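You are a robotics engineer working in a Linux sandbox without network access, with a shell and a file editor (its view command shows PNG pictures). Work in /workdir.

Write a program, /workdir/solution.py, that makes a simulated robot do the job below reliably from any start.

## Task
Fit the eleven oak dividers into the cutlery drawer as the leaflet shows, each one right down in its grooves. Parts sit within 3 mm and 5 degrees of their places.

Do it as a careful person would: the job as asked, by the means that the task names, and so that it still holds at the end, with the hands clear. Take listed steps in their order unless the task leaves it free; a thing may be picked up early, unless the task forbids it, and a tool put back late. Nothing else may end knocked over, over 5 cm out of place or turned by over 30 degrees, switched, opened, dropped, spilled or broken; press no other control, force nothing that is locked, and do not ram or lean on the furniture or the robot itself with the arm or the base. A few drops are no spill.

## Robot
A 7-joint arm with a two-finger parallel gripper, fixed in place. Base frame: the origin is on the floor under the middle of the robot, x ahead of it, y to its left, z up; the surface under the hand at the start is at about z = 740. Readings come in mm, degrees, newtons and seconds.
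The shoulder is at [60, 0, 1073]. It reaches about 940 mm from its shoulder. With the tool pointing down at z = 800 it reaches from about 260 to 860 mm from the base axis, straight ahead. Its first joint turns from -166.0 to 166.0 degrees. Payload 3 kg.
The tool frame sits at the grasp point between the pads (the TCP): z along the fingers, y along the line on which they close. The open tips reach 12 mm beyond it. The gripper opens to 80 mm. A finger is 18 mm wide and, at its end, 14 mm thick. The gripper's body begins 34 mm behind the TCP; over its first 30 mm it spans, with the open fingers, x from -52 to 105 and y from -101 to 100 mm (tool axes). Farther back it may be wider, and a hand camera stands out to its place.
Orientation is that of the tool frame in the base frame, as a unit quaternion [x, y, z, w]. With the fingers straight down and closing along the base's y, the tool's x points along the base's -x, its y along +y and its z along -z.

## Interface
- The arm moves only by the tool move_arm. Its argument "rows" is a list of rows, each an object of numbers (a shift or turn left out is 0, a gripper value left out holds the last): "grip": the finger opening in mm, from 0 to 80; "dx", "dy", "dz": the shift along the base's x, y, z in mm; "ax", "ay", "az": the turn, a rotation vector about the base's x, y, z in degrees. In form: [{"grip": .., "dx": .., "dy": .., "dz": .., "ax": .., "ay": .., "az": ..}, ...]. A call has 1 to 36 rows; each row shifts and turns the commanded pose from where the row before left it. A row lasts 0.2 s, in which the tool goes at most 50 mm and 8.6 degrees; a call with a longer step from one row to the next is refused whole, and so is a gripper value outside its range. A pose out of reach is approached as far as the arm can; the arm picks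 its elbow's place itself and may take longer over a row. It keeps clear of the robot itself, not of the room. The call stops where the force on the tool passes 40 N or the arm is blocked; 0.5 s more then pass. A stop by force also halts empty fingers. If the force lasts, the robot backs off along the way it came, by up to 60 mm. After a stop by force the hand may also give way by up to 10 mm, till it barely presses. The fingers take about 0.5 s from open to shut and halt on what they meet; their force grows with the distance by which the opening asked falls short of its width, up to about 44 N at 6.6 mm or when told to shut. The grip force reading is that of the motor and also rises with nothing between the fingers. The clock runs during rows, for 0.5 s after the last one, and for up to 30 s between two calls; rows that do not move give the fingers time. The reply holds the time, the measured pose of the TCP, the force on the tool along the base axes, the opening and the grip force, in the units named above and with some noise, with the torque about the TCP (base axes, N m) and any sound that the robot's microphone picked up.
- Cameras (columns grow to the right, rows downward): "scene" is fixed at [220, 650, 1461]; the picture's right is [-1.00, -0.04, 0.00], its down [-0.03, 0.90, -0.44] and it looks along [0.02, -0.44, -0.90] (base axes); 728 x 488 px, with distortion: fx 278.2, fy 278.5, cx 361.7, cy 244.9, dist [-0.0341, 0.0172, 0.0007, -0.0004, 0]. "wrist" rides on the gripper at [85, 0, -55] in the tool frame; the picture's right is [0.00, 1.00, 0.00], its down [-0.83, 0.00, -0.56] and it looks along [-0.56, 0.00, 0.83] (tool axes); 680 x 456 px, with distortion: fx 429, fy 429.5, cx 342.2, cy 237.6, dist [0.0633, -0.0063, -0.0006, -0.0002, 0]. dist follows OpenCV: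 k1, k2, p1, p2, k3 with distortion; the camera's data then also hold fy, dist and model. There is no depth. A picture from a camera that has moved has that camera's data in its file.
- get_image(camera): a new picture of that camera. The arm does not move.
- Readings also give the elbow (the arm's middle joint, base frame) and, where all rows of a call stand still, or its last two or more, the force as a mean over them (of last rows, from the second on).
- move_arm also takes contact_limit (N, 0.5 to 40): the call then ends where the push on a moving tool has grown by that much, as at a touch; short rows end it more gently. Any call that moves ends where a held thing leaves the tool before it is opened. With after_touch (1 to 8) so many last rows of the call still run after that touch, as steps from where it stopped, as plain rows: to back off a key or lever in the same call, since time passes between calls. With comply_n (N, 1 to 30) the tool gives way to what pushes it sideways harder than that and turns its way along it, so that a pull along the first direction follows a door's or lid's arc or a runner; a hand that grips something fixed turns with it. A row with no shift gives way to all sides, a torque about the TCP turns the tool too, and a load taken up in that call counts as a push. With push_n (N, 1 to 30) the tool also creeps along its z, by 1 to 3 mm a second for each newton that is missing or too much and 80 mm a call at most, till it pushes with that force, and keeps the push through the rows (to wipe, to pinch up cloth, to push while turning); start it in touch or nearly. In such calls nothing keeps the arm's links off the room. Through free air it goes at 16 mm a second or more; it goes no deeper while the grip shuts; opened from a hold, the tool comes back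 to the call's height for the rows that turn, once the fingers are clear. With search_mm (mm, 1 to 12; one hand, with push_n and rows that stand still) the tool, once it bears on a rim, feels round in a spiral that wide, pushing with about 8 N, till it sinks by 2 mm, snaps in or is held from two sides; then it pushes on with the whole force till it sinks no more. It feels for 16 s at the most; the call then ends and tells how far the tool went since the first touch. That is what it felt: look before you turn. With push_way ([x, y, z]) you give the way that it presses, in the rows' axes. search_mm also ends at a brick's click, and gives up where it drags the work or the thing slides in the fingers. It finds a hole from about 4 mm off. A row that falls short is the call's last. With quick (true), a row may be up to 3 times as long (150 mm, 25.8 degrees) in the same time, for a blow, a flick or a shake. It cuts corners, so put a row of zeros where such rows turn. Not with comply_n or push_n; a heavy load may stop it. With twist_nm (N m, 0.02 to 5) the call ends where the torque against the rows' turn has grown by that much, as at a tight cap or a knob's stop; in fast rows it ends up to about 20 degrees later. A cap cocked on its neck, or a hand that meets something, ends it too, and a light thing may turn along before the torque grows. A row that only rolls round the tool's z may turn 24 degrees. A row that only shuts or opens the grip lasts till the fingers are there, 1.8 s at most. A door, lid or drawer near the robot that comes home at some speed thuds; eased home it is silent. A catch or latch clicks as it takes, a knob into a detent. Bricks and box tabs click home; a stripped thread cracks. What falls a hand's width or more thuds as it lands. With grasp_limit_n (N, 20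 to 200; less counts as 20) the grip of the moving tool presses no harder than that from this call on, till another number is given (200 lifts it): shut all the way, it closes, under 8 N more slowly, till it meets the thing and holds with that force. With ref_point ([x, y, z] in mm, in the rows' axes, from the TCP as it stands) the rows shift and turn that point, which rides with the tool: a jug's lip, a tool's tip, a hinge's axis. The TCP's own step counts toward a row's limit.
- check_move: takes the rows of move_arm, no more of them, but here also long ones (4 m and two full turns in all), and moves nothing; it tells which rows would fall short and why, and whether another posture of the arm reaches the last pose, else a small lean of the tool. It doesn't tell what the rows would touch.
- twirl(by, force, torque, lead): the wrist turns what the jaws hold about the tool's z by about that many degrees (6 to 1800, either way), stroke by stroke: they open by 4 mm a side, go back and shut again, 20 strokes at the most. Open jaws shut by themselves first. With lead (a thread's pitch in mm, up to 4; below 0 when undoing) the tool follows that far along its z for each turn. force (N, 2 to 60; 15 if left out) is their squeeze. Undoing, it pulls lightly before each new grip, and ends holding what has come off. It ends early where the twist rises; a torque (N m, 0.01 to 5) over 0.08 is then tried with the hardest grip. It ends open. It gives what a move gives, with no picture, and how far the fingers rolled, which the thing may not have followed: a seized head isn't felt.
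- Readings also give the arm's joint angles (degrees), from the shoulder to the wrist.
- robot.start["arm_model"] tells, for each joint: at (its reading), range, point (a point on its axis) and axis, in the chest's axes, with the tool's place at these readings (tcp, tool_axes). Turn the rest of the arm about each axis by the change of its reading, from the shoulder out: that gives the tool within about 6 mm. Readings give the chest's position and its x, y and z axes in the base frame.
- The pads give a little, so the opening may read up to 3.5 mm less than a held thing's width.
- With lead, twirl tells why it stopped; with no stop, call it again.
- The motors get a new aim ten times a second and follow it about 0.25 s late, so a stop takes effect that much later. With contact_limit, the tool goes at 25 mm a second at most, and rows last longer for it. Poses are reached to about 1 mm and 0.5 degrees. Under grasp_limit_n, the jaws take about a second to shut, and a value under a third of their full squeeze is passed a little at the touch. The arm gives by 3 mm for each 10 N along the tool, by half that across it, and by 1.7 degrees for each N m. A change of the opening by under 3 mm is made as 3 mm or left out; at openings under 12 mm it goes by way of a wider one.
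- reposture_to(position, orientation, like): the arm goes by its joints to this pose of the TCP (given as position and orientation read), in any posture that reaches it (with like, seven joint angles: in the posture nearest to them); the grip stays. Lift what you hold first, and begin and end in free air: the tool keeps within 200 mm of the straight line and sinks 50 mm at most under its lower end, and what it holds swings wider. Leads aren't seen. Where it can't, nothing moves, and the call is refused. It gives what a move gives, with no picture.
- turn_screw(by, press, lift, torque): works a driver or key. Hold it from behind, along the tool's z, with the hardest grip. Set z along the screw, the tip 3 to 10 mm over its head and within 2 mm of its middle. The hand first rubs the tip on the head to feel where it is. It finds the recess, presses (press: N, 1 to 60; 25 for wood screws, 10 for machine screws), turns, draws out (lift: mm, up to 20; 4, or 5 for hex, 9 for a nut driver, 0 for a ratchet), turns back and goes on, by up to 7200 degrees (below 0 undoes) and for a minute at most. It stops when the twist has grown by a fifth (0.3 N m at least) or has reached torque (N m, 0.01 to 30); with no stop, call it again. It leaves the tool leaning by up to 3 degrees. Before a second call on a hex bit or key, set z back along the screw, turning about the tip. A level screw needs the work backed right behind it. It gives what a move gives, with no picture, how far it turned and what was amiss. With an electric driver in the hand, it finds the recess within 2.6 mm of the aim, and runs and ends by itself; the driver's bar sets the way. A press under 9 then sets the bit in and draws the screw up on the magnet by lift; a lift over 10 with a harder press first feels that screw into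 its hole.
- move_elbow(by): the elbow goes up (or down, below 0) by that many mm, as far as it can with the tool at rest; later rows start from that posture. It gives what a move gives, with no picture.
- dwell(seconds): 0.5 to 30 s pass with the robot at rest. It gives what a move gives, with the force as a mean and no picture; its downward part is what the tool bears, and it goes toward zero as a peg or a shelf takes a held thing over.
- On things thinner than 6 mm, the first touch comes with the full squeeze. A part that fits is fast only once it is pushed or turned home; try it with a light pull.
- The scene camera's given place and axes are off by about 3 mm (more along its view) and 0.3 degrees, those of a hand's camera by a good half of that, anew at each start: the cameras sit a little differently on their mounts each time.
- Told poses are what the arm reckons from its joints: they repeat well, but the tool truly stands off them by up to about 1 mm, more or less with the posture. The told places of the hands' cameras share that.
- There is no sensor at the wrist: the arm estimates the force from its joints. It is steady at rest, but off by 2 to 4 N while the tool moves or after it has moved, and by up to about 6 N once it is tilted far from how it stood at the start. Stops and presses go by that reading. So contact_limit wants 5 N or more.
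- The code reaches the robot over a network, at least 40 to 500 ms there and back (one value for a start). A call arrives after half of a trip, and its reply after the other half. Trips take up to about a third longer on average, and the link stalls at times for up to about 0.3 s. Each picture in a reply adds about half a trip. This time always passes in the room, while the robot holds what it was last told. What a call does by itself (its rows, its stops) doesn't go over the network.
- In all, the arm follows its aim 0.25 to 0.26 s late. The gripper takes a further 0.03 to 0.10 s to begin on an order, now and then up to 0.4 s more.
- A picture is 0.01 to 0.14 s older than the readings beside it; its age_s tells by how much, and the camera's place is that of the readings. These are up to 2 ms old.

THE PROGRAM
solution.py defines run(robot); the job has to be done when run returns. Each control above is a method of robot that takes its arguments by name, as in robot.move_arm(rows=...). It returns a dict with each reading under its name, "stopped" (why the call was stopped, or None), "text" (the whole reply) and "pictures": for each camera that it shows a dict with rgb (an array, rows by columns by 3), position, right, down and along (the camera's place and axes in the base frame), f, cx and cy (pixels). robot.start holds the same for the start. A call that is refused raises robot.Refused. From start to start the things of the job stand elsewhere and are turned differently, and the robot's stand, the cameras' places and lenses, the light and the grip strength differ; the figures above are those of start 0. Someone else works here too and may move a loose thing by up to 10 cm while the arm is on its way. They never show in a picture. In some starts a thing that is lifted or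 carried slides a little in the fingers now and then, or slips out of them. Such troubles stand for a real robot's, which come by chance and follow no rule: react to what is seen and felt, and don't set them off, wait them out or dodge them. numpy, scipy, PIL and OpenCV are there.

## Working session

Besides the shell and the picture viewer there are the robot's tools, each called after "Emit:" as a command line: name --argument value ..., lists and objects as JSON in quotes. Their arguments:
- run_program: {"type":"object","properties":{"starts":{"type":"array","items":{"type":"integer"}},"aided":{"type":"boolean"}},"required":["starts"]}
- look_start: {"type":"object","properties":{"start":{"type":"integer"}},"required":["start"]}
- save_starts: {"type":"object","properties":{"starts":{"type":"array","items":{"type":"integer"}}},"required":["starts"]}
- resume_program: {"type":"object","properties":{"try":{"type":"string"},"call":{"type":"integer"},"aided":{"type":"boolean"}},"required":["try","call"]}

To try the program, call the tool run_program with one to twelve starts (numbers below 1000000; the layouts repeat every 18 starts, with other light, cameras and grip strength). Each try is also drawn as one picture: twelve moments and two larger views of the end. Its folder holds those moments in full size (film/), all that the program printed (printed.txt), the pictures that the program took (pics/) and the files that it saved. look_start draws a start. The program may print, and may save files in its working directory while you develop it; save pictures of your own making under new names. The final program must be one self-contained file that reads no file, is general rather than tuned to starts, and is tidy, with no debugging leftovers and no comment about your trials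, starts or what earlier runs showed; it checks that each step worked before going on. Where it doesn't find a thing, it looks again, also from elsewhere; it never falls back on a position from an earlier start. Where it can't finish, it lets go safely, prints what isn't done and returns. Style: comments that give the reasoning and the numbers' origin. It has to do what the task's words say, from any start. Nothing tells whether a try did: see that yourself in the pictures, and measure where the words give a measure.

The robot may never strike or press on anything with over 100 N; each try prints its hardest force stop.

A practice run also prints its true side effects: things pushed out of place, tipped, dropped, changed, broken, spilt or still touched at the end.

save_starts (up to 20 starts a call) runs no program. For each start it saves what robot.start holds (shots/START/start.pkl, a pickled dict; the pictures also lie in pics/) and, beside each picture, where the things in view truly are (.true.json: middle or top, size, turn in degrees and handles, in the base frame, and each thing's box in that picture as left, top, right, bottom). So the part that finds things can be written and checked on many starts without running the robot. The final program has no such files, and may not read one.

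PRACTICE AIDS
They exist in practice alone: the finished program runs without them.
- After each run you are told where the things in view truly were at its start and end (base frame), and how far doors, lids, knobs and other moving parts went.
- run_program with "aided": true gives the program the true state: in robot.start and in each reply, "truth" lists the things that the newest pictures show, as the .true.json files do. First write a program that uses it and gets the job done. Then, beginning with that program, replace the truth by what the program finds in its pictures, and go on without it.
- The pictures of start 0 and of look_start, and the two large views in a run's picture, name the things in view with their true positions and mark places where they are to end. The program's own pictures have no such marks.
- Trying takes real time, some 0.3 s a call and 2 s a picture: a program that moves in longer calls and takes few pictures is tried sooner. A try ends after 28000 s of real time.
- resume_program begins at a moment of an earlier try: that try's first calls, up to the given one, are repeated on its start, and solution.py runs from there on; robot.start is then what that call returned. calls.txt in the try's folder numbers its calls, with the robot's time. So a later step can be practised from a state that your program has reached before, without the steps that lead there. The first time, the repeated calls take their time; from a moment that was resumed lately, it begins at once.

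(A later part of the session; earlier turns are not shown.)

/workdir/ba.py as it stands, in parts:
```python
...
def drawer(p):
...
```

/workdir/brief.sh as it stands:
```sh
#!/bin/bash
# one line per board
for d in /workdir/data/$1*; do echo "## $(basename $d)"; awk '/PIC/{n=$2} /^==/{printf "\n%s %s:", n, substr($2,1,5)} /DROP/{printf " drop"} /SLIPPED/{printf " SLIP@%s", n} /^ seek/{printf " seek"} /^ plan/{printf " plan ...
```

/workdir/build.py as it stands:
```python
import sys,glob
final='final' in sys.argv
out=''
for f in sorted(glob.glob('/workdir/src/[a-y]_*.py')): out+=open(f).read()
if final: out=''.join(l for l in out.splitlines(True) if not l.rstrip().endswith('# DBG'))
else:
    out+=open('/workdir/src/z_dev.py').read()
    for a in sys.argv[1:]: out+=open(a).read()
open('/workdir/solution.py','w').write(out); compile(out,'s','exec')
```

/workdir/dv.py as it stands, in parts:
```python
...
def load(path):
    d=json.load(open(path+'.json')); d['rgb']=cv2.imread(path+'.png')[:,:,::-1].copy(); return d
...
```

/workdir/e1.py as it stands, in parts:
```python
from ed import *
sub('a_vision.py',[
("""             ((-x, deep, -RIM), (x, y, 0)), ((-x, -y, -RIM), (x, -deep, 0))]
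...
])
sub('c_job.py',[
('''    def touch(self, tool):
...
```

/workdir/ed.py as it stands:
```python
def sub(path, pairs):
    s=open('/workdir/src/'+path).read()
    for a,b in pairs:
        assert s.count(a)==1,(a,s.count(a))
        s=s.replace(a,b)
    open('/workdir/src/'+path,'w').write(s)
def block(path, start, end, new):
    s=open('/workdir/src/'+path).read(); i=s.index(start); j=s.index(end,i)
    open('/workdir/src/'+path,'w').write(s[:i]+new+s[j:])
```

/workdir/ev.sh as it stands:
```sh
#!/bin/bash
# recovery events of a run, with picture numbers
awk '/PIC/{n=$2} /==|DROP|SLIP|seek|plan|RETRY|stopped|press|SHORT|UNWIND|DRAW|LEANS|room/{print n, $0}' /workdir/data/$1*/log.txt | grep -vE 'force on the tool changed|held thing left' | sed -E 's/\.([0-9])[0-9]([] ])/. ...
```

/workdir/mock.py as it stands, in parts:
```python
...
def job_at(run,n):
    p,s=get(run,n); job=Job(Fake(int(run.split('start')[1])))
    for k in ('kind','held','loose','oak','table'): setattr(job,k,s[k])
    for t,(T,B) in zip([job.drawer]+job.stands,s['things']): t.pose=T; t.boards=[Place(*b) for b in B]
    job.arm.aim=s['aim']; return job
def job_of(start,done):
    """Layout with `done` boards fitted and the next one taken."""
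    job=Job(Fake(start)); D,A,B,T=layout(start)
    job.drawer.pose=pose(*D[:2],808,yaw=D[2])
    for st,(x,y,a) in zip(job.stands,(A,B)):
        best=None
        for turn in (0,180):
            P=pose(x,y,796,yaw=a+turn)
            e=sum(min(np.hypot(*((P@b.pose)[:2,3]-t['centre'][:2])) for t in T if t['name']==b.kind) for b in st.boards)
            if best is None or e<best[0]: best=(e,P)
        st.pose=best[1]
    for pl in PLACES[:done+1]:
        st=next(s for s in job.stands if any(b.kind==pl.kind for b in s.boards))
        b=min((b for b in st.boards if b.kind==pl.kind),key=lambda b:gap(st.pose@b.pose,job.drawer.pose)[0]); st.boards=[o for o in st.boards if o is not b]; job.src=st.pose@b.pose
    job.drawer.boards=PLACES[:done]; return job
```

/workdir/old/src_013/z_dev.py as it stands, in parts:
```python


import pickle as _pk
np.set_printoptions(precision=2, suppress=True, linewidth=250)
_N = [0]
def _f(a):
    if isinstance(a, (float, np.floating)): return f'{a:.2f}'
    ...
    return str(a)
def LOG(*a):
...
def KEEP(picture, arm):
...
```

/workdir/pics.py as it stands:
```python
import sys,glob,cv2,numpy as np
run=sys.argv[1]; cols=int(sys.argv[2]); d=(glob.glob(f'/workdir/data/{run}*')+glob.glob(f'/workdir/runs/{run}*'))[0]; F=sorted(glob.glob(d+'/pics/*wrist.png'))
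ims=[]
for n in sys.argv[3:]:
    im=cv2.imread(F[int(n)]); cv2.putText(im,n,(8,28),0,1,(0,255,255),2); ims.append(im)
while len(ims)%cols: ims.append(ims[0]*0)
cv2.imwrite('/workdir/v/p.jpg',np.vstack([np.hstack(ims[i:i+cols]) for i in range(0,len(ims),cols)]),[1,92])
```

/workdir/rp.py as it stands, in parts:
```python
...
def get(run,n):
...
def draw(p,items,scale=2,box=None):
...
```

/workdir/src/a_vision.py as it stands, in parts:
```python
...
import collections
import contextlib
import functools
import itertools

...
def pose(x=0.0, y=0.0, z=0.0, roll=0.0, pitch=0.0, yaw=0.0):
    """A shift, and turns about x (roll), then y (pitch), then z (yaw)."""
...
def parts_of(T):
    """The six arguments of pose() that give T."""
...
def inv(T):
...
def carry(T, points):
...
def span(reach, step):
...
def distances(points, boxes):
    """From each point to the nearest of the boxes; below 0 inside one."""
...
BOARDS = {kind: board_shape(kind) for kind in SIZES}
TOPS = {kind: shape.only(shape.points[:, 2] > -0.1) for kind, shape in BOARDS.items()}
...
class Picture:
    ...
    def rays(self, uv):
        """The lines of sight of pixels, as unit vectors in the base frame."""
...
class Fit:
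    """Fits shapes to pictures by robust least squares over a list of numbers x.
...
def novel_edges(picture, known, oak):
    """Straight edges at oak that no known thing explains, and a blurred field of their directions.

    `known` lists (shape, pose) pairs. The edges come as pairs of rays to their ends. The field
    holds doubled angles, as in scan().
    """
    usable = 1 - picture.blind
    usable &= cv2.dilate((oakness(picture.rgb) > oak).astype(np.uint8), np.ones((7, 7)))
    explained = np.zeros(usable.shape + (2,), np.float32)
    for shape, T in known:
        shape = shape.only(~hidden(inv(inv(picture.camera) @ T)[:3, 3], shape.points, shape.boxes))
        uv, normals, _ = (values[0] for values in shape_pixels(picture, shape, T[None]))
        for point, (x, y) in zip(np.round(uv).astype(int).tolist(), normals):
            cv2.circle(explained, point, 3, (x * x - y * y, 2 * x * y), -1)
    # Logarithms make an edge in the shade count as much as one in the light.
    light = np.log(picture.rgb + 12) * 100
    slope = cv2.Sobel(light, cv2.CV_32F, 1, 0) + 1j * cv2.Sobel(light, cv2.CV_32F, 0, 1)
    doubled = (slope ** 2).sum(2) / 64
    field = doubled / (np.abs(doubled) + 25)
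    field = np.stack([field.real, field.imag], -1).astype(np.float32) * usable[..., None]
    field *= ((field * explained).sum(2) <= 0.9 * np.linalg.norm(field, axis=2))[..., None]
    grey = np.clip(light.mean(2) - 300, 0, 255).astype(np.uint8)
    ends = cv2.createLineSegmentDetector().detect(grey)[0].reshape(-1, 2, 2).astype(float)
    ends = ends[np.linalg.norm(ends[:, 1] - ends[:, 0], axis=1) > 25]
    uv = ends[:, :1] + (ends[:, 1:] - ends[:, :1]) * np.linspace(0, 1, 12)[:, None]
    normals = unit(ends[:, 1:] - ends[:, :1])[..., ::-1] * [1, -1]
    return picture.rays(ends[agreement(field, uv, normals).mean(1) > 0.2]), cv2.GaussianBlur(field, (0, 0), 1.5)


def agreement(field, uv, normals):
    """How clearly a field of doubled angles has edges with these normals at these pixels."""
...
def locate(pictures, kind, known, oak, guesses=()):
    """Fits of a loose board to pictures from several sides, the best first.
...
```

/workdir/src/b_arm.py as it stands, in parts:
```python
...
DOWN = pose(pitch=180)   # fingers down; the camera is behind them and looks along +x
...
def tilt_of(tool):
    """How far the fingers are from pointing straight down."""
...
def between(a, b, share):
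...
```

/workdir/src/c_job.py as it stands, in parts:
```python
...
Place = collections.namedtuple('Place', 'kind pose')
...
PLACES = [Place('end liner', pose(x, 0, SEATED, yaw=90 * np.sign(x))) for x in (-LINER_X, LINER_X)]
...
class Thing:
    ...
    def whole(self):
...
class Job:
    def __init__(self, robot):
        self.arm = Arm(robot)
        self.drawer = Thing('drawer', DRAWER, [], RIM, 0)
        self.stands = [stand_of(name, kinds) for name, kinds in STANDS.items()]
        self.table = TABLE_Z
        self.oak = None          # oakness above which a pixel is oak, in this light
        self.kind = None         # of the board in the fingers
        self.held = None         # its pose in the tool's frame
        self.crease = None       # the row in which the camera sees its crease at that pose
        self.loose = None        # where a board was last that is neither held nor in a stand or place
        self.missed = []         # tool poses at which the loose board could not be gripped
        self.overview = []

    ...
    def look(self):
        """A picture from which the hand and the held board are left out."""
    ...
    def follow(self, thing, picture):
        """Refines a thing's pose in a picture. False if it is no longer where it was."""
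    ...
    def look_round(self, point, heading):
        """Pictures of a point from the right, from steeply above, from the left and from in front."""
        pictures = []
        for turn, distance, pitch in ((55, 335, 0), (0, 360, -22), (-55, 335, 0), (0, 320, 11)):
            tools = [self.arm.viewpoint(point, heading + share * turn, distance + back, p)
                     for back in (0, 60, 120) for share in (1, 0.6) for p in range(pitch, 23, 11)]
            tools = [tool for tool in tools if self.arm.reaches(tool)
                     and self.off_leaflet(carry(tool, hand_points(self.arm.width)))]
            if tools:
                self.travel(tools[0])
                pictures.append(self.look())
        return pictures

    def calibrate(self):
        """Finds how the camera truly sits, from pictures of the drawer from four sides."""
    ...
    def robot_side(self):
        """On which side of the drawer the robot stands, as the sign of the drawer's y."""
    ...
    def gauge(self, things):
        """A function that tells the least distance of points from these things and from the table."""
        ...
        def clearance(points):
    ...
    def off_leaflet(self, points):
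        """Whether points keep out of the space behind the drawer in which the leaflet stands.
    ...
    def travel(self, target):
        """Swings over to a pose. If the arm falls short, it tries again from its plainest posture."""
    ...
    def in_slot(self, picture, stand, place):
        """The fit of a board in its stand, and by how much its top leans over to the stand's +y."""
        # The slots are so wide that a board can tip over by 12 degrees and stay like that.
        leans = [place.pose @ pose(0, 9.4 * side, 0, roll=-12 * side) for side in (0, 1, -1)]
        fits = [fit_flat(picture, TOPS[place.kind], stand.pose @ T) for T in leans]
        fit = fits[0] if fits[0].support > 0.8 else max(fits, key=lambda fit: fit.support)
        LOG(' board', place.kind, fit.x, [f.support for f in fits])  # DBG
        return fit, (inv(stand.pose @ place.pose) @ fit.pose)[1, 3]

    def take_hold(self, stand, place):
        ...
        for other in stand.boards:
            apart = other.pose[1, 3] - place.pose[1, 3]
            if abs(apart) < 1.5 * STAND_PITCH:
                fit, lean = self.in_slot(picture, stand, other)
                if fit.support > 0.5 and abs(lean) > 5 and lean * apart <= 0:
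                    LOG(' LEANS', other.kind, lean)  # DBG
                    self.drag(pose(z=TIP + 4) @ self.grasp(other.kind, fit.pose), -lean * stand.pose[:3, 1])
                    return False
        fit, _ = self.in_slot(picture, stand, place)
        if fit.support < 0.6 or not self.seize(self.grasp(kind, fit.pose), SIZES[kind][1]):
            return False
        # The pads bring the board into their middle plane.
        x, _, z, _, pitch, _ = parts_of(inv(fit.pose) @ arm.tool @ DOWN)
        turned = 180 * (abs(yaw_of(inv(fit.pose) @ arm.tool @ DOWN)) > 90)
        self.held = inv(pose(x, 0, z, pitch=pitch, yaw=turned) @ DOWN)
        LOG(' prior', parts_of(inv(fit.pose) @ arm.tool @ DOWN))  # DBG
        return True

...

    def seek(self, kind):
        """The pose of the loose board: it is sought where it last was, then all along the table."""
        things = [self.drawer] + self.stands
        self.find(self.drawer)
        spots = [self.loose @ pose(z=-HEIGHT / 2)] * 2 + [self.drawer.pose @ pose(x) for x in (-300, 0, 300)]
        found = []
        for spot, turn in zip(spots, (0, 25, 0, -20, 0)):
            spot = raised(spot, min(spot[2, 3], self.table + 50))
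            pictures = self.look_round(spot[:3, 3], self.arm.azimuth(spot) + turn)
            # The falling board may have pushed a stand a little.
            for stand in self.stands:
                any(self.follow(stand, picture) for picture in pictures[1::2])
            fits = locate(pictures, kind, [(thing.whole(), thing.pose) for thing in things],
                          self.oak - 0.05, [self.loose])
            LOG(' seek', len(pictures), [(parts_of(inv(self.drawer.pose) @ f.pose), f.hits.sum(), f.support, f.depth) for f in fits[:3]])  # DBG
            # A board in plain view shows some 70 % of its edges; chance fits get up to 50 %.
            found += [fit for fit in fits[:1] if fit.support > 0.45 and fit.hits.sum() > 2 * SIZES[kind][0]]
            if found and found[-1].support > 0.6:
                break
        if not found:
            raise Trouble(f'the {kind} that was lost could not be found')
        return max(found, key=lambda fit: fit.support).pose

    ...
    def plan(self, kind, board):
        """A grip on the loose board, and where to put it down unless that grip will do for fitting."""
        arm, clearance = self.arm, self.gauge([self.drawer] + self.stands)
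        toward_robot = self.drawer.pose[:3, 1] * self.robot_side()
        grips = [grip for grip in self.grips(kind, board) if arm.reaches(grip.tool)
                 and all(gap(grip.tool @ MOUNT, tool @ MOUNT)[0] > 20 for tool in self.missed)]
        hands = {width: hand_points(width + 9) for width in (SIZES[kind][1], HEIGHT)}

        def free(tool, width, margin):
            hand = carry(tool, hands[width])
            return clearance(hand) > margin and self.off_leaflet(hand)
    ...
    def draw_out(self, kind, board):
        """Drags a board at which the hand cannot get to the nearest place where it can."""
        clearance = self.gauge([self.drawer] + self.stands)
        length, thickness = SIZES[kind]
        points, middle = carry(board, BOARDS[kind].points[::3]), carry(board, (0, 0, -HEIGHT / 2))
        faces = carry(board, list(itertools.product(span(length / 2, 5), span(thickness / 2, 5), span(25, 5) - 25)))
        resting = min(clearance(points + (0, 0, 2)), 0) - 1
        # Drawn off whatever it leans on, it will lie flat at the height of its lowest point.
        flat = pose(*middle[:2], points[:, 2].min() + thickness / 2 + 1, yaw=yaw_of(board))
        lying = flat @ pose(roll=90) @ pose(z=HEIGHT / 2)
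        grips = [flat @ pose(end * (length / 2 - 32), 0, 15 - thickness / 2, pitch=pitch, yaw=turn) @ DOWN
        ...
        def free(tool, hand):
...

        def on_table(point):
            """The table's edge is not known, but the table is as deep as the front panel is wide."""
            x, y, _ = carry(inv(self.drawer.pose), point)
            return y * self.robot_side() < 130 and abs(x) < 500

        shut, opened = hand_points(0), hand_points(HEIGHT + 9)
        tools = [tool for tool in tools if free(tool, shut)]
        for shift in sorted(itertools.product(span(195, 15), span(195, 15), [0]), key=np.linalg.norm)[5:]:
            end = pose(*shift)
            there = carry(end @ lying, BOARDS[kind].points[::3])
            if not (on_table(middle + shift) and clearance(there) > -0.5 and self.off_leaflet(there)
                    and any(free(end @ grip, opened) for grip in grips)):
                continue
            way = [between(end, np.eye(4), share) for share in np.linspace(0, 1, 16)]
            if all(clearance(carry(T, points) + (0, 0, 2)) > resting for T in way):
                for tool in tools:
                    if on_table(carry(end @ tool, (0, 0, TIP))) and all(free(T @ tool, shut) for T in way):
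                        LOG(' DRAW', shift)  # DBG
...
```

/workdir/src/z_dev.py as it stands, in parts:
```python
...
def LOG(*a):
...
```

```bash
cd /workdir && cat > e2.py <<'EOF'
from ed import *
sub('c_job.py',[
("""            if tools:
                self.travel(tools[0])
                pictures.append(self.look())
""","""            if tools:
                # A picture from where the arm has got to does nearly as well.
                with contextlib.suppress(Trouble):
                    self.travel(tools[0])
                pictures.append(self.look())
""")])
EOF
python e2.py && cat > mkresume.py <<'EOF'
"""python mkresume.py 'code' RUN:PIC [RUN:PIC ...] [extra.py]: solution.py that resumes with the state saved at (the nearest of) those pictures; prints the call numbers."""
import sys,glob,pickle,base64,subprocess
code=sys.argv[1]; S=[]
for a in sys.argv[2:]:
    if a.endswith('.py'): continue
    run,n=a.split(':'); n=int(n)
    d=(glob.glob(f'/workdir/data/{run}')+glob.glob(f'/workdir/runs/{run}'))[0]
    s=pickle.load(open(f'{d}/p{n:03d}.pkl','rb')); start=int(d.split('start')[1])%18
    st=pickle.load(open(f'/workdir/shots/{start}/start.pkl','rb')); s['extra']={k:st[k] for k in ('chest position','arm_model')}
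    calls=[l.split()[0] for l in open(d+'/calls.txt') if 'get_image' in l]; S.append(s); print(d.split('/')[-1],'call',calls[n-1])
open('/workdir/v/res.py','w').write(f'''

def run(robot):
    import base64
    s=min(_pk.loads(base64.b64decode({base64.b64encode(pickle.dumps(S))!r})),key=lambda s:np.linalg.norm(s['tool'][:3,3]-robot.start['position']))
    for k,v in s['extra'].items(): robot.start.setdefault(k,v)
    job=Job(robot); arm=job.arm; arm.aim=s['aim']; arm.correction=s['correction']; arm.load=arm.width*bool(s['kind'])
    for k in ('kind','held','loose','oak','table'): setattr(job,k,s[k])
    for t,(T,B) in zip([job.drawer]+job.stands,s['things']): t.pose=T; t.boards=[Place(*b) for b in B]
    job.drawer.boards=PLACES[:len(job.drawer.boards)]; place=(PLACES+[None])[len(job.drawer.boards)]
    try:
'''+''.join('        '+l+'\n' for l in code.split('\n'))+'''    except Trouble as t: print('TROUBLE',t)
''')
subprocess.run(['python','/workdir/build.py','/workdir/v/res.py']+[a for a in sys.argv[2:] if a.endswith('.py')])
EOF
python mkresume.py 'job.pick=lambda k: None; job.fit(place); print("fitted")' 021_start14:106 021_start17:13 021_start2:75 021_start6:27 021_start1:83
```

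```text
021_start14 call 478
021_start17 call 42
021_start2 call 361
021_start6 call 113
021_start1 call 393
```

Emit:
resume_program --try "021_start17" --call 42

```text
start 17: the program ran to its end; ended at 303 s after 78 calls; force stops 0; side effects: none; picture: runs/022_start17/film.png
truly, at the start (base frame, mm): drawer carcass middle [397.0, 482.0, 792.0], turned -37.0 degrees; end liner middle [78.0, 761.0, 771.0], turned 50.0 degrees; end liner middle [154.0, 697.0, 771.0], turned 50.0 degrees; grooved divider middle [103.0, 739.0, 771.0], turned 50.0 degrees; three-slot divider middle [53.0, 782.0, 771.0], turned 50.0 degrees; three-slot divider middle [129.0, 718.0, 771.0], turned 50.0 degrees; two-slot divider middle [623.0, 235.0, 771.0], turned 10.0 degrees; two-slot divider middle [635.0, 170.0, 771.0], turned 10.0 degrees; two-slot divider middle [646.0, 105.0, 771.0], turned 10.0 degrees; plain divider middle [629.0, 202.0, 771.0], turned 10.0 degrees; plain divider middle [640.0, 137.0, 771.0], turned 10.0 degrees; plain divider middle [652.0, 72.0, 771.0], turned 10.0 degrees; slotted stand middle [103.0, 739.0, 749.0], turned -40.0 degrees
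truly, at the end (base frame, mm): drawer carcass middle [396.0, 484.0, 792.0], turned -37.0 degrees; end liner middle [72.0, 765.0, 771.0], turned 50.0 degrees; end liner middle [248.0, 595.0, 777.0], turned -127.0 degrees; grooved divider middle [97.0, 745.0, 771.0], turned 50.0 degrees; three-slot divider middle [47.0, 786.0, 771.0], turned 50.0 degrees; three-slot divider middle [120.0, 726.0, 771.0], turned 50.0 degrees; two-slot divider middle [623.0, 235.0, 771.0], turned 10.0 degrees; two-slot divider middle [635.0, 170.0, 771.0], turned 10.0 degrees; two-slot divider middle [646.0, 105.0, 771.0], turned 10.0 degrees; plain divider middle [629.0, 202.0, 771.0], turned 10.0 degrees; plain divider middle [640.0, 137.0, 771.0], turned 10.0 degrees; plain divider middle [652.0, 72.0, 771.0], turned 10.0 degrees; slotted stand middle [97.0, 744.0, 749.0], turned -40.0 degrees; leaflet middle [636.0, 734.0, 873.0], turned -40.0 degrees
fitted
```

Emit:
resume_program --try "021_start6" --call 113

```text
start 6: the program ran to its end; ended at 392 s after 57 calls; force stops 0; side effects: none; picture: runs/023_start6/film.png
truly, at the start (base frame, mm): drawer carcass middle [447.0, 289.0, 792.0], turned -45.0 degrees; end liner middle [178.0, 589.0, 771.0], turned 50.0 degrees; end liner middle [253.0, 524.0, 771.0], turned 50.0 degrees; grooved divider middle [203.0, 567.0, 771.0], turned 50.0 degrees; three-slot divider middle [153.0, 610.0, 771.0], turned 50.0 degrees; three-slot divider middle [228.0, 546.0, 771.0], turned 50.0 degrees; two-slot divider middle [707.0, 108.0, 771.0], turned 67.0 degrees; two-slot divider middle [767.0, 82.0, 771.0], turned 67.0 degrees; two-slot divider middle [828.0, 56.0, 771.0], turned 67.0 degrees; plain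 divider middle [737.0, 95.0, 771.0], turned 67.0 degrees; plain divider middle [798.0, 69.0, 771.0], turned 67.0 degrees; plain divider middle [859.0, 43.0, 771.0], turned 67.0 degrees; slotted stand middle [203.0, 567.0, 749.0], turned -40.0 degrees
truly, at the end (base frame, mm): drawer carcass middle [447.0, 290.0, 792.0], turned -45.0 degrees; end liner middle [604.0, 133.0, 777.0], turned 45.0 degrees; end liner middle [316.0, 420.0, 777.0], turned -135.0 degrees; grooved divider middle [177.0, 589.0, 771.0], turned 49.0 degrees; three-slot divider middle [128.0, 632.0, 771.0], turned 49.0 degrees; three-slot divider middle [203.0, 567.0, 771.0], turned 49.0 degrees; two-slot divider middle [707.0, 108.0, 771.0], turned 67.0 degrees; two-slot divider middle [767.0, 82.0, 771.0], turned 67.0 degrees; two-slot divider middle [828.0, 56.0, 771.0], turned 67.0 degrees; plain divider middle [737.0, 95.0, 771.0], turned 67.0 degrees; plain divider middle [798.0, 69.0, 771.0], turned 67.0 degrees; plain divider middle [859.0, 43.0, 771.0], turned 67.0 degrees; slotted stand middle [783.0, 75.0, 749.0], turned -23.0 degrees; leaflet middle [752.0, 450.0, 873.0], turned -37.0 degrees
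fitted
```

Emit:
resume_program --try "021_start2" --call 361

```text
start 2: the program ran to its end; ended at 1124 s after 97 calls; force stops 0; side effects: none; picture: runs/024_start2/film.png
truly, at the start (base frame, mm): drawer carcass middle [420.0, 364.0, 792.0], turned -43.0 degrees; end liner middle [180.0, 708.0, 771.0], turned 41.0 degrees; end liner middle [245.0, 634.0, 771.0], turned 41.0 degrees; grooved divider middle [202.0, 683.0, 771.0], turned 41.0 degrees; three-slot divider middle [158.0, 733.0, 771.0], turned 41.0 degrees; three-slot divider middle [223.0, 659.0, 771.0], turned 41.0 degrees; two-slot divider middle [716.0, 216.0, 771.0], turned 45.0 degrees; two-slot divider middle [763.0, 169.0, 771.0], turned 45.0 degrees; two-slot divider middle [809.0, 122.0, 771.0], turned 45.0 degrees; plain divider middle [740.0, 192.0, 771.0], turned 45.0 degrees; plain divider middle [786.0, 145.0, 771.0], turned 45.0 degrees; plain divider middle [832.0, 98.0, 771.0], turned 45.0 degrees
truly, at the end (base frame, mm): drawer carcass middle [418.0, 366.0, 792.0], turned -43.0 degrees; end liner middle [580.0, 214.0, 777.0], turned -133.0 degrees; end liner middle [284.0, 493.0, 777.0], turned -133.0 degrees; grooved divider middle [456.0, 331.0, 777.0], turned 47.0 degrees; three-slot divider middle [538.0, 253.0, 777.0], turned 47.0 degrees; three-slot divider middle [497.0, 292.0, 777.0], turned 47.0 degrees; two-slot divider middle [518.0, 272.0, 777.0], turned 137.0 degrees; two-slot divider middle [479.0, 232.0, 777.0], turned -43.0 degrees; two-slot divider middle [809.0, 121.0, 771.0], turned 45.0 degrees; plain divider middle [740.0, 192.0, 771.0], turned 45.0 degrees; plain divider middle [786.0, 145.0, 771.0], turned 45.0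 degrees; plain divider middle [832.0, 98.0, 771.0], turned 45.0 degrees; slotted stand middle [774.0, 157.0, 749.0], turned -45.0 degrees; leaflet middle [699.0, 549.0, 873.0], turned -38.0 degrees
fitted
```

Emit:
resume_program --try "021_start14" --call 478

```text
start 14: the program ran to its end; ended at 1213 s after 76 calls; force stops 0; side effects: none; picture: runs/025_start14/film.png
truly, at the start (base frame, mm): drawer carcass middle [392.0, 319.0, 792.0], turned 140.0 degrees; end liner middle [82.0, 629.0, 771.0], turned 15.0 degrees; end liner middle [106.0, 533.0, 771.0], turned 15.0 degrees; grooved divider middle [90.0, 597.0, 771.0], turned 15.0 degrees; three-slot divider middle [73.0, 661.0, 771.0], turned 15.0 degrees; three-slot divider middle [98.0, 565.0, 771.0], turned 15.0 degrees; two-slot divider middle [728.0, 213.0, 771.0], turned 35.0 degrees; two-slot divider middle [767.0, 160.0, 771.0], turned 35.0 degrees; two-slot divider middle [805.0, 106.0, 771.0], turned 35.0 degrees; plain divider middle [747.0, 186.0, 771.0], turned 35.0 degrees; plain divider middle [786.0, 133.0, 771.0], turned 35.0 degrees; plain divider middle [824.0, 79.0, 771.0], turned 35.0 degrees
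truly, at the end (base frame, mm): drawer carcass middle [395.0, 317.0, 792.0], turned 140.0 degrees; end liner middle [226.0, 462.0, 777.0], turned -130.0 degrees; end liner middle [536.0, 197.0, 777.0], turned -130.0 degrees; three-slot divider middle [270.0, 424.0, 777.0], turned 50.0 degrees; three-slot divider middle [312.0, 388.0, 777.0], turned 50.0 degrees; two-slot divider middle [291.0, 406.0, 777.0], turned 140.0 degrees; two-slot divider middle [328.0, 449.0, 777.0], turned 140.0 degrees; two-slot divider middle [814.0, 92.0, 771.0], turned 36.0 degrees; plain divider middle [757.0, 172.0, 771.0], turned 36.0 degrees; plain divider middle [796.0, 118.0, 771.0], turned 36.0 degrees; plain divider middle [833.0, 65.0, 771.0], turned 36.0 degrees; slotted stand middle [90.0, 596.0, 749.0], turned -76.0 degrees; leaflet middle [664.0, 634.0, 873.0], turned -37.0 degrees
fitted
```

Emit:
resume_program --try "021_start1" --call 393

```text
start 1: the program crashed; ended at 971 s after 77 calls; force stops 0; side effects: cd cross2 was dropped, not set down; cd liner2 was dropped, not set down; cd short2 was dropped, not set down; picture: runs/026_start1/film.png
truly, at the start (base frame, mm): drawer carcass middle [519.0, 319.0, 792.0], turned -44.0 degrees; end liner middle [255.0, 663.0, 771.0], turned 41.0 degrees; end liner middle [319.0, 588.0, 771.0], turned 41.0 degrees; grooved divider middle [276.0, 638.0, 771.0], turned 41.0 degrees; three-slot divider middle [233.0, 688.0, 771.0], turned 41.0 degrees; three-slot divider middle [298.0, 613.0, 771.0], turned 41.0 degrees; two-slot divider middle [765.0, 74.0, 771.0], turned 14.0 degrees; two-slot divider middle [781.0, 10.0, 771.0], turned 14.0 degrees; two-slot divider middle [797.0, -54.0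, 771.0], turned 14.0 degrees; plain divider middle [773.0, 42.0, 771.0], turned 14.0 degrees; plain divider middle [789.0, -22.0, 771.0], turned 14.0 degrees; plain divider middle [805.0, -86.0, 771.0], turned 14.0 degrees; slotted stand middle [785.0, -6.0, 749.0], turned -76.0 degrees
truly, at the end (base frame, mm): drawer carcass middle [518.0, 321.0, 792.0], turned -44.0 degrees; end liner middle [680.0, 167.0, 777.0], turned 46.0 degrees; end liner middle [385.0, 449.0, 777.0], turned -134.0 degrees; grooved divider middle [556.0, 285.0, 777.0], turned 46.0 degrees; three-slot divider middle [638.0, 207.0, 777.0], turned 46.0 degrees; three-slot divider middle [598.0, 245.0, 777.0], turned -134.0 degrees; two-slot divider middle [618.0, 226.0, 777.0], turned -44.0 degrees; two-slot divider middle [776.0, 23.0, 773.0], turned 14.0 degrees; two-slot divider middle [797.0, -54.0, 771.0], turned 14.0 degrees; plain divider middle [772.0, 45.0, 771.0], turned 14.0 degrees; plain divider middle [789.0, -22.0, 771.0], turned 14.0 degrees; plain divider middle [805.0, -86.0, 771.0], turned 14.0 degrees; slotted stand middle [276.0, 638.0, 749.0], turned -49.0 degrees
Traceback (most recent call last):
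  File "solution.py", line 1738, in run
    job.pick=lambda k: None; job.fit(place); print("fitted")
                             ~~~~~~~^^^^^^^
  File "solution.py", line 1646, in fit
    elif self.insert(place) if self.kind else self.retrieve(place):
                                              ~~~~~~~~~~~~~^^^^^^^
  File "solution.py", line 1456, in retrieve
    self.loose = board = self.seek(kind)
                         ~~~~~~~~~^^^^^^
  File "solution.py", line 1303, in seek
    fits = locate(pictures, kind, [(thing.whole(), thing.pose) for thing in things],
  File "solution.py", line 610, in locate
    edges, fields = zip(*(novel_edges(picture, known, oak) for picture in pictures))
                    ~~~^^^^^^^^^^^^^^^^^^^^^^^^^^^^^^^^^^^^^^^^^^^^^^^^^^^^^^^^^^^^^
  File "solution.py", line 610, in <genexpr>
    edges, fields = zip(*(novel_edges(picture, known, oak) for picture in pictures))
                          ~~~~~~~~~~~^^^^^^^^^^^^^^^^^^^^^
  File "solution.py", line 575, in novel_edges
    return picture.rays(ends[agreement(field, uv, normals).mean(1) > 0.2]), cv2.GaussianBlur(field, (0, 0), 1.5)
           ~~~~~~~~~~~~^^^^^^^^^^^^^^^^^^^^^^^^^^^^^^^^^^^^^^^^^^^^^^^^^^^
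  File "solution.py", line 255, in rays
    flat = cv2.undistortPoints(uv.reshape(-1, 1, 2), lens, np.array(d['dist'], float))[:, 0]
           ~~~~~~~~~~~~~~~~~~~^^^^^^^^^^^^^^^^^^^^^^^^^^^^^^^^^^^^^^^^^^^^^^^^^^^^^^^^
cv2.error: OpenCV(4.12.0) /io/opencv/modules/calib3d/src/undistort.dispatch.cpp:347: error: (-215:Assertion failed) CV_IS_MAT(_src) && CV_IS_MAT(_dst) && (_src->rows == 1 || _src->cols == 1) && (_dst->rows == 1 || _dst->cols == 1) && _src->cols + _src->rows - 1 == _dst->rows + _dst->cols - 1 && (CV_MAT_TYPE(_src->type) == CV_32FC2 || CV_MAT_TYPE(_src->type) == CV_64FC2) && (CV_MAT_TYPE(_dst->type) == CV_32FC2 || CV_MAT_TYPE(_dst->type) == CV_64FC2) in function 'cvUndistortPointsInternal'
```

```bash
cd /workdir && for r in runs/02[2-6]_*; do cp -r $r data/; done; ./brief.sh 02[2-6]; ./ev.sh 026 200; ls data/026_start1/pics | head -4; ls data/026_start1/pics | wc -l
```

```text
## 022_start17
 seek DRAW short@5 seek plan50S seek plan12F p-1.0
## 023_start6
 seek plan50S seek plan12F p-0.3
## 024_start2
 unw seek DRAW short@5 seek DRAW seek plan50S seek plan10F p-0.9
## 025_start14
 seek DRAW short@5 seek plan50S seek plan10F p0.8
## 026_start1
 seek seek seek seek seek plan10F seek seek
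5  seek 4 (([374.7 -44.0 124.5 1.9 -0.1 63.8] 90 0.1 -92.77) ..
9  seek 4 (([345.3 -62.3 32.1 -20.0 -0.0 -122.3] 461 0.4 -3.74) ..
13  seek 4 (([-191.1 108.0 80.2 -15.9 -15.7 -65.3] 135 0.2 -5.07) ..
17  seek 4 (([100.9 -95.5 64.8 -85.3 -33.6 171.7] 260 0.3 -22.64) ..
21  seek 4 (([342.7 -34.3 -14.8 161.8 0.1 -122.3] 397 0.4 -3.55) ..
21  plan 10.0 True [-15.6 0.0 -4.0 0.0 -0.0 0.0] tilt 20.0 rest False
26  seek 4 (([332.7 -49.9 -15.8 152.5 0.0 -122.3] 422 0.4 -2.71) ..
30  seek 4 (([393.5 -53.9 -41.2 -121.1 0.3 -122.4] 507 0.5 -0.37) ..
441_wrist.json
441_wrist.png
443_wrist.json
443_wrist.png
70
```

```bash
cd /workdir && ls data/026_start1/pics | head -12 | tr '\n' ' '; ls data/026_start1 | head -3; python pics.py 026_start1 2 1 2 3 4
```

```text
441_wrist.json 441_wrist.png 443_wrist.json 443_wrist.png 445_wrist.json 445_wrist.png 447_wrist.json 447_wrist.png 449_wrist.json 449_wrist.png 451_wrist.json 451_wrist.png calls.txt
film
film.png
```

View /workdir/v/p.jpg

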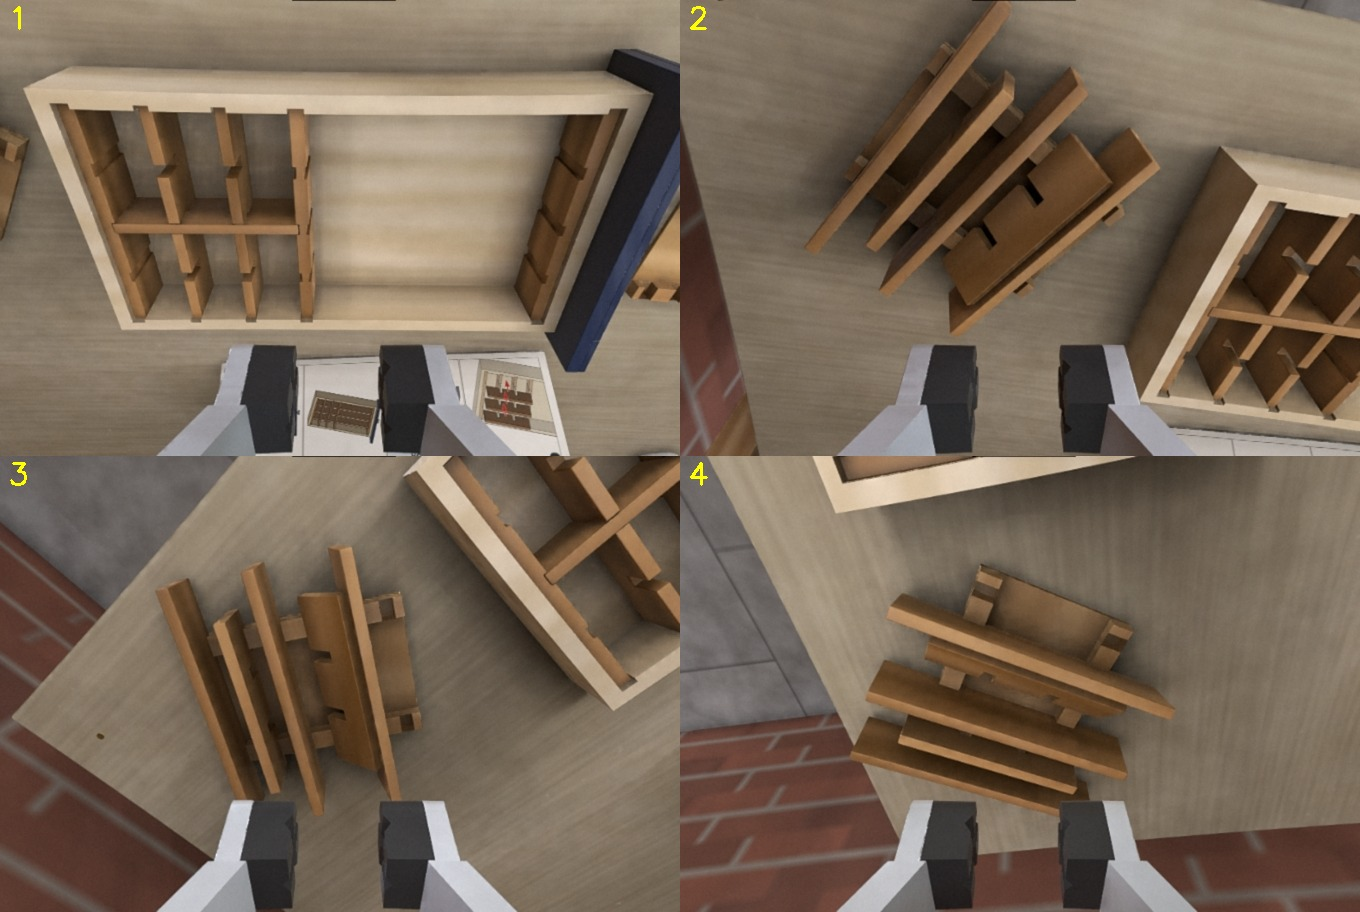

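```bash
cd /workdir && python build.py && cat > t5.py <<'EOF'
from mock import *
run='026_start1'
def getp(n):
    # in resumed runs, the first picture in pics/ is robot.start's
    return get(run,n)[0]
job=job_at(run,6); st=job.stands[1]; kind='two-slot divider'
pics=[getp(n) for n in (2,3,4,5)]
for p in pics: job.follow(st,p)
print(parts_of(st.pose))
best=[]
for roll in range(-180,180,15):
    G=pose(776,23,773,yaw=14)@pose(roll=roll)
    place=lambda x:G@pose(*x)@pose(z=25)
    f=Fit([(p,BOARDS[kind]) for p in pics],lambda x:[inv(p.camera)@place(x) for p in pics],(5,5,5,8,3,3),(6,4,3,2,2)); best.append((f.hits.sum(),f.support,parts_of(inv(st.pose)@place(f.x)@pose(z=-25)),place(f.x)))
best.sort(key=lambda b:-b[0])
for b in best[:4]: print(b[:3])
for b in st.boards:
    G=st.pose@b.pose@pose(z=-50)
    for r in (0,-8,8):
        place=lambda x:G@pose(x[0],x[1],roll=r+x[2])@pose(z=50)
        f=Fit([(p,TOPS[b.kind]) for p in pics],lambda x:[inv(p.camera)@place(x) for p in pics],(3,1,5),(6,4,3,2,2)); print(b.kind,b.pose[1,3],r,f.x,f.support)
T=best[0][3]; print(np.min([distances(carry(inv(st.pose),carry(T,BOARDS[kind].points)),st.whole().boxes)]))
cv2.imwrite('v/p.jpg',np.vstack([np.hstack([draw(p,[(carry(T,BOARDS[kind].points),(0,255,0))],1) for p in pics[i:i+2]]) for i in (0,2)]))
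EOF
python t5.py
```

```text
[784.37  -6.19 794.14   0.     0.    14.24]
(np.int64(820), np.float64(0.8023483365949119), array([ -1.5 ,  31.25, -23.27, -47.15,   0.22,  -0.15]))
(np.int64(654), np.float64(0.6095060577819198), array([ -1.42,  31.24, -23.26, 132.84,   0.19,  -0.12]))
(np.int64(546), np.float64(0.5422045680238332), array([ -2.7 ,  28.49, -18.51, -35.5 ,  -0.13,   0.15]))
(np.int64(469), np.float64(0.43913857677902624), array([ -2.52,  28.44, -18.6 , 144.32,  -0.31,   0.14]))
plain divider -82.5 0 [-0.23 -0.68 -0.95] 0.9657387580299786
plain divider -82.5 -8 [-0.98 -0.14 -3.41] 0.5443298969072164
plain divider -82.5 8 [-0.04 -0.95  1.66] 0.5809935205183585
two-slot divider -49.5 0 [-0.23 -0.34 -0.49] 0.9902200488997555
two-slot divider -49.5 -8 [-0.7   0.05 -3.18] 0.5302663438256658
two-slot divider -49.5 8 [ 1.35 -0.11  2.87] 0.5818639798488665
plain divider -16.5 0 [-0.36 -0.53 -0.84] 0.9950248756218906
plain divider -16.5 -8 [-3.04 -0.18 -3.44] 0.6512738853503185
plain divider -16.5 8 [-0.44 -0.3   2.51] 0.6205035971223022
plain divider 49.5 0 [-0.47  1.25  2.2 ] 0.666077738515901
plain divider 49.5 -8 [-0.24  1.26 -0.76] 0.9964601769911504
plain divider 49.5 8 [-1.57  0.04  0.5 ] 0.3098106712564544
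-4.705341055570024
```

View /workdir/v/p.jpg

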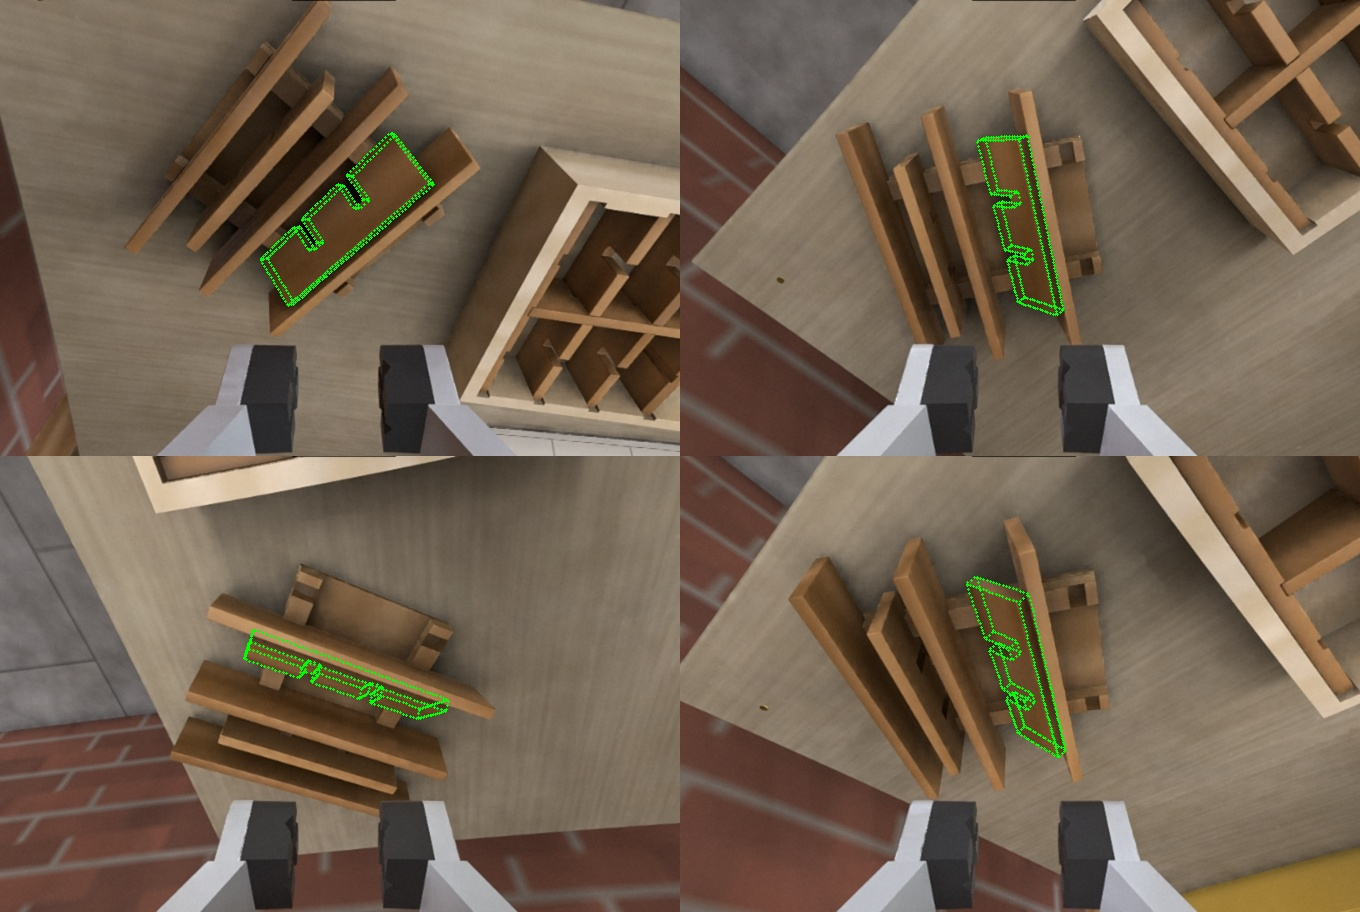

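```bash
cd /workdir && cat > e3.py <<'EOF'
from ed import *
sub('a_vision.py',[
("import contextlib\n","import contextlib\nimport copy\n"),
("""    ends = cv2.createLineSegmentDetector().detect(grey)[0].reshape(-1, 2, 2).astype(float)
    ends = ends[np.linalg.norm(ends[:, 1] - ends[:, 0], axis=1) > 25]
""","""    ends = cv2.createLineSegmentDetector().detect(grey)[0].reshape(-1, 2, 2).astype(float)
    ends = ends[np.linalg.norm(ends[:, 1] - ends[:, 0], axis=1) > 25]
"""),
("""    return picture.rays(ends[agreement(field, uv, normals).mean(1) > 0.2]), cv2""",
 """    return picture.rays(ends)[agreement(field, uv, normals).mean(1) > 0.2], cv2"""),
])
sub('c_job.py',[
("""        self.missed = []  ""","""        self.scene = []          # the drawer and the stands as they were seen along with it
        self.missed = []  """),
('''    def seek(self, kind):
        """The pose of the loose board: it is sought where it last was, then all along the table."""
        things = [self.drawer] + self.stands
''','''    def as_seen(self, stand, pictures):
        """A copy of a stand with its boards where their tops show: a falling board pushes them."""
        any(self.follow(stand, picture) for picture in pictures[1::2])
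        seen = copy.copy(stand)
        seen.boards = []
        for place in stand.boards:
            fit, lean = max((self.in_slot(picture, stand, place) for picture in pictures),
                            key=lambda found: found[0].hits.sum())
            seen.boards.append(Place(place.kind, place.pose @ pose(y=lean * (fit.support > 0.7))))
        return seen

    def seek(self, kind):
        """The pose of the loose board: it is sought where it last was, then all along the table."""
'''),
("""            # The falling board may have pushed a stand a little.
            for stand in self.stands:
                any(self.follow(stand, picture) for picture in pictures[1::2])
            fits = locate(pictures, kind, [(thing.whole(), thing.pose) for thing in things],
""","""            if len(pictures) < 2:
                continue
            self.scene = [self.drawer] + [self.as_seen(stand, pictures) for stand in self.stands]
            fits = locate(pictures, kind, [(thing.whole(), thing.pose) for thing in self.scene],
"""),
("self.arm, self.gauge([self.drawer] + self.stands)","self.arm, self.gauge(self.scene)"),
("clearance = self.gauge([self.drawer] + self.stands)","clearance = self.gauge(self.scene)"),
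("""        for shift in sorted(itertools.product(span(195, 15), span(195, 15), [0]), key=np.linalg.norm)[5:]:
            end = pose(*shift)
""","""        for step in sorted(itertools.product(span(195, 15), span(195, 15), [0]), key=np.linalg.norm)[5:]:
            shift = flat[:3, :3] @ step
            end = pose(*shift)
"""),
("""        LOG(' board', place.kind, fit.x, [f.support for f in fits])  # DBG
""",""),
("""        fit, _ = self.in_slot(picture, stand, place)
""","""        fit, _ = self.in_slot(picture, stand, place)
        LOG(' board', place.kind, fit.x, fit.support)  # DBG
"""),
])
EOF
python e3.py && python build.py && sed -i 's/job.arm.aim=s\[.aim.\]; return job/job.arm.aim=s["aim"]; job.scene=[job.drawer]+job.stands; return job/; s/job.drawer.boards=PLACES\[:done\]; return job/job.drawer.boards=PLACES[:done]; job.scene=[job.drawer]+job.stands; return job/' mock.py && cat > t6.py <<'EOF'
from mock import *
run='026_start1'; kind='two-slot divider'
for ns in ((2,3,4,5),(6,7,8,9),(18,19,20,21),(31,32,33,34)):
    job=job_at(run,ns[0]); pics=[get(run,n)[0] for n in ns]; t0=time.time()
    job.scene=[job.drawer]+[job.as_seen(s,pics) for s in job.stands]; t1=time.time()
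    fits=locate(pics,kind,[(t.whole(),t.pose) for t in job.scene],job.oak-.05,[job.loose])
    print(ns,round(t1-t0,1),round(time.time()-t1,1),[b.pose[1,3].round(1) for b in job.scene[2].boards])
    for f in fits[:2]: print('  ',parts_of(inv(job.stands[1].pose)@f.pose@pose(z=-25)),f.hits.sum(),round(f.support,2),round(f.depth,1))
    if fits and fits[0].support>.7:
        print('  plan',job.plan(kind,fits[0].pose)[0] is not None); job.travel=lambda *a:None; job.drag=lambda t,s:print('  drag',parts_of(inv(job.stands[1].pose)@t@DOWN),s@job.stands[1].pose[:3,:3])
        try: job.draw_out(kind,fits[0].pose)
        except Trouble as t: print('  ',t)
EOF
python t6.py
```

```text
(2, 3, 4, 5) 0.3 1.8 [np.float64(-82.0), np.float64(-49.2), np.float64(-16.2), np.float64(58.6)]
   [ -1.64  31.39 -22.92  47.16  -0.15 179.84] 825 0.81 -5.8
   [ -6.71  21.35  -5.73  93.77  -0.38 179.59] 456 0.42 -11.9
  plan False
   the two-slot divider lies where the hand cannot get at it
(6, 7, 8, 9) 0.3 1.8 [np.float64(-82.2), np.float64(-49.4), np.float64(-16.2), np.float64(58.2)]
   [ -1.72  31.43 -22.72  47.16  -0.09 179.91] 769 0.73 -5.9
   [ -1.72  31.43 -22.72  47.15  -0.09 179.91] 768 0.73 -5.9
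  plan False
   the two-slot divider lies where the hand cannot get at it
(18, 19, 20, 21) 0.3 1.7 [np.float64(-82.3), np.float64(-49.4), np.float64(-16.5), np.float64(58.3)]
   [  -6.05   20.84   -1.2  -101.74    0.06   -0.15] 433 0.44 -12.9
   [  -5.12   20.84   -1.19 -101.86    0.05   -0.13] 416 0.42 -12.9
(31, 32, 33, 34) 0.2 0.9 [np.float64(-82.5), np.float64(-49.5), np.float64(-16.5), np.float64(49.5)]
   [-242.46  502.48   38.23  -69.73   38.84   45.47] 159 0.21 -10.3
   [-242.84  501.99   38.98  109.87   38.85   45.53] 154 0.19 -10.4
```

```bash
cd /workdir && cat > t7.py <<'EOF'
from mock import *
import inspect,textwrap
run='026_start1'; kind='two-slot divider'; ns=(2,3,4,5)
job=job_at(run,ns[0]); pics=[get(run,n)[0] for n in ns]
job.scene=[job.drawer]+[job.as_seen(s,pics) for s in job.stands]
board=locate(pics,kind,[(t.whole(),t.pose) for t in job.scene],job.oak-.05,[job.loose])[0].pose
src=textwrap.dedent(inspect.getsource(Job.draw_out)); src=src[:src.index('    for step in')]+'    return locals()\n'
ns={**vars(solution)}; exec(src,ns); L=ns['draw_out'](job,kind,board); globals().update({k:v for k,v in L.items() if k!='self'})
print(len(tools),resting,parts_of(inv(job.drawer.pose)@flat),job.robot_side())
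for a in range(-210,211,30):
    shift=flat[:3,:3]@(a,0,0); end=pose(*shift); there=carry(end@lying,BOARDS[kind].points[::3]); way=[between(end,np.eye(4),s) for s in np.linspace(0,1,16)]
    print(a,carry(inv(job.drawer.pose),middle+shift).round(),on_table(middle+shift),round(clearance(there),1),job.off_leaflet(there),any(free(end@g,opened) for g in grips),round(min(clearance(carry(T,points)+(0,0,2)) for T in way),1),sum(all(free(T@t,shut) for T in way) for t in tools[::10]))
EOF
python t7.py
```

```text
982 -1 [ 372.5   -38.32  -50.28    0.      0.   -122.46] -1.0
-210 [485. 139. -36.] True 12.1 True False 0.6 2
-180 [469. 114. -36.] True -2.3 True False 0.6 5
-150 [453.  88. -36.] True -2.4 True False 0.6 14
-120 [437.  63. -36.] True -4.3 True False 0.6 31
-90 [421.  38. -36.] True -4.5 True False 0.6 48
-60 [405.  12. -36.] True -4.3 True False 0.6 61
-30 [389. -13. -36.] True -4.5 True False 0.6 82
0 [372. -38. -36.] True -4.3 True False 0.6 99
30 [356. -64. -36.] True -4.5 True False 0.5 96
60 [340. -89. -36.] True -3.9 True False 0.5 94
90 [ 324. -114.  -36.] True -4.5 True False 0.5 92
120 [ 308. -140.  -36.] False -4.0 True True 0.5 89
150 [ 292. -165.  -36.] False -2.9 True True 0.5 87
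180 [ 276. -190.  -36.] False -2.9 True True 0.5 86
210 [ 260. -216.  -36.] False 12.6 True True 0.5 87
```

```bash
cd /workdir && cat >> t7.py <<'EOF'
for a in (-60,45,60,75,90):
    t0=time.time(); g,r=job.plan(kind,pose(*flat[:3,:3]@(a,0,0))@board)
    print(a,round(time.time()-t0,1),g and (g.width,g.fit,parts_of(inv(g.held)@DOWN),tilt_of(g.tool)),r is not None and parts_of(inv(job.drawer.pose)@r))
EOF
python t7.py | tail -5
```

```text
-60 0.4 None False
45 0.7 None False
60 0.7 None False
75 0.7 (50.0, False, array([ 61.6,  11. , -25. ,  90. ,   0. , 168. ]), np.float64(38.28338956390589)) [-233.  -93.   87.    0.    0.  -90.]
90 0.4 (50.0, False, array([ 61.6,   8. , -25. ,  90. ,   0. , 180. ]), np.float64(36.836552609281156)) [-233. -108.   87.    0.    0.  -90.]
```

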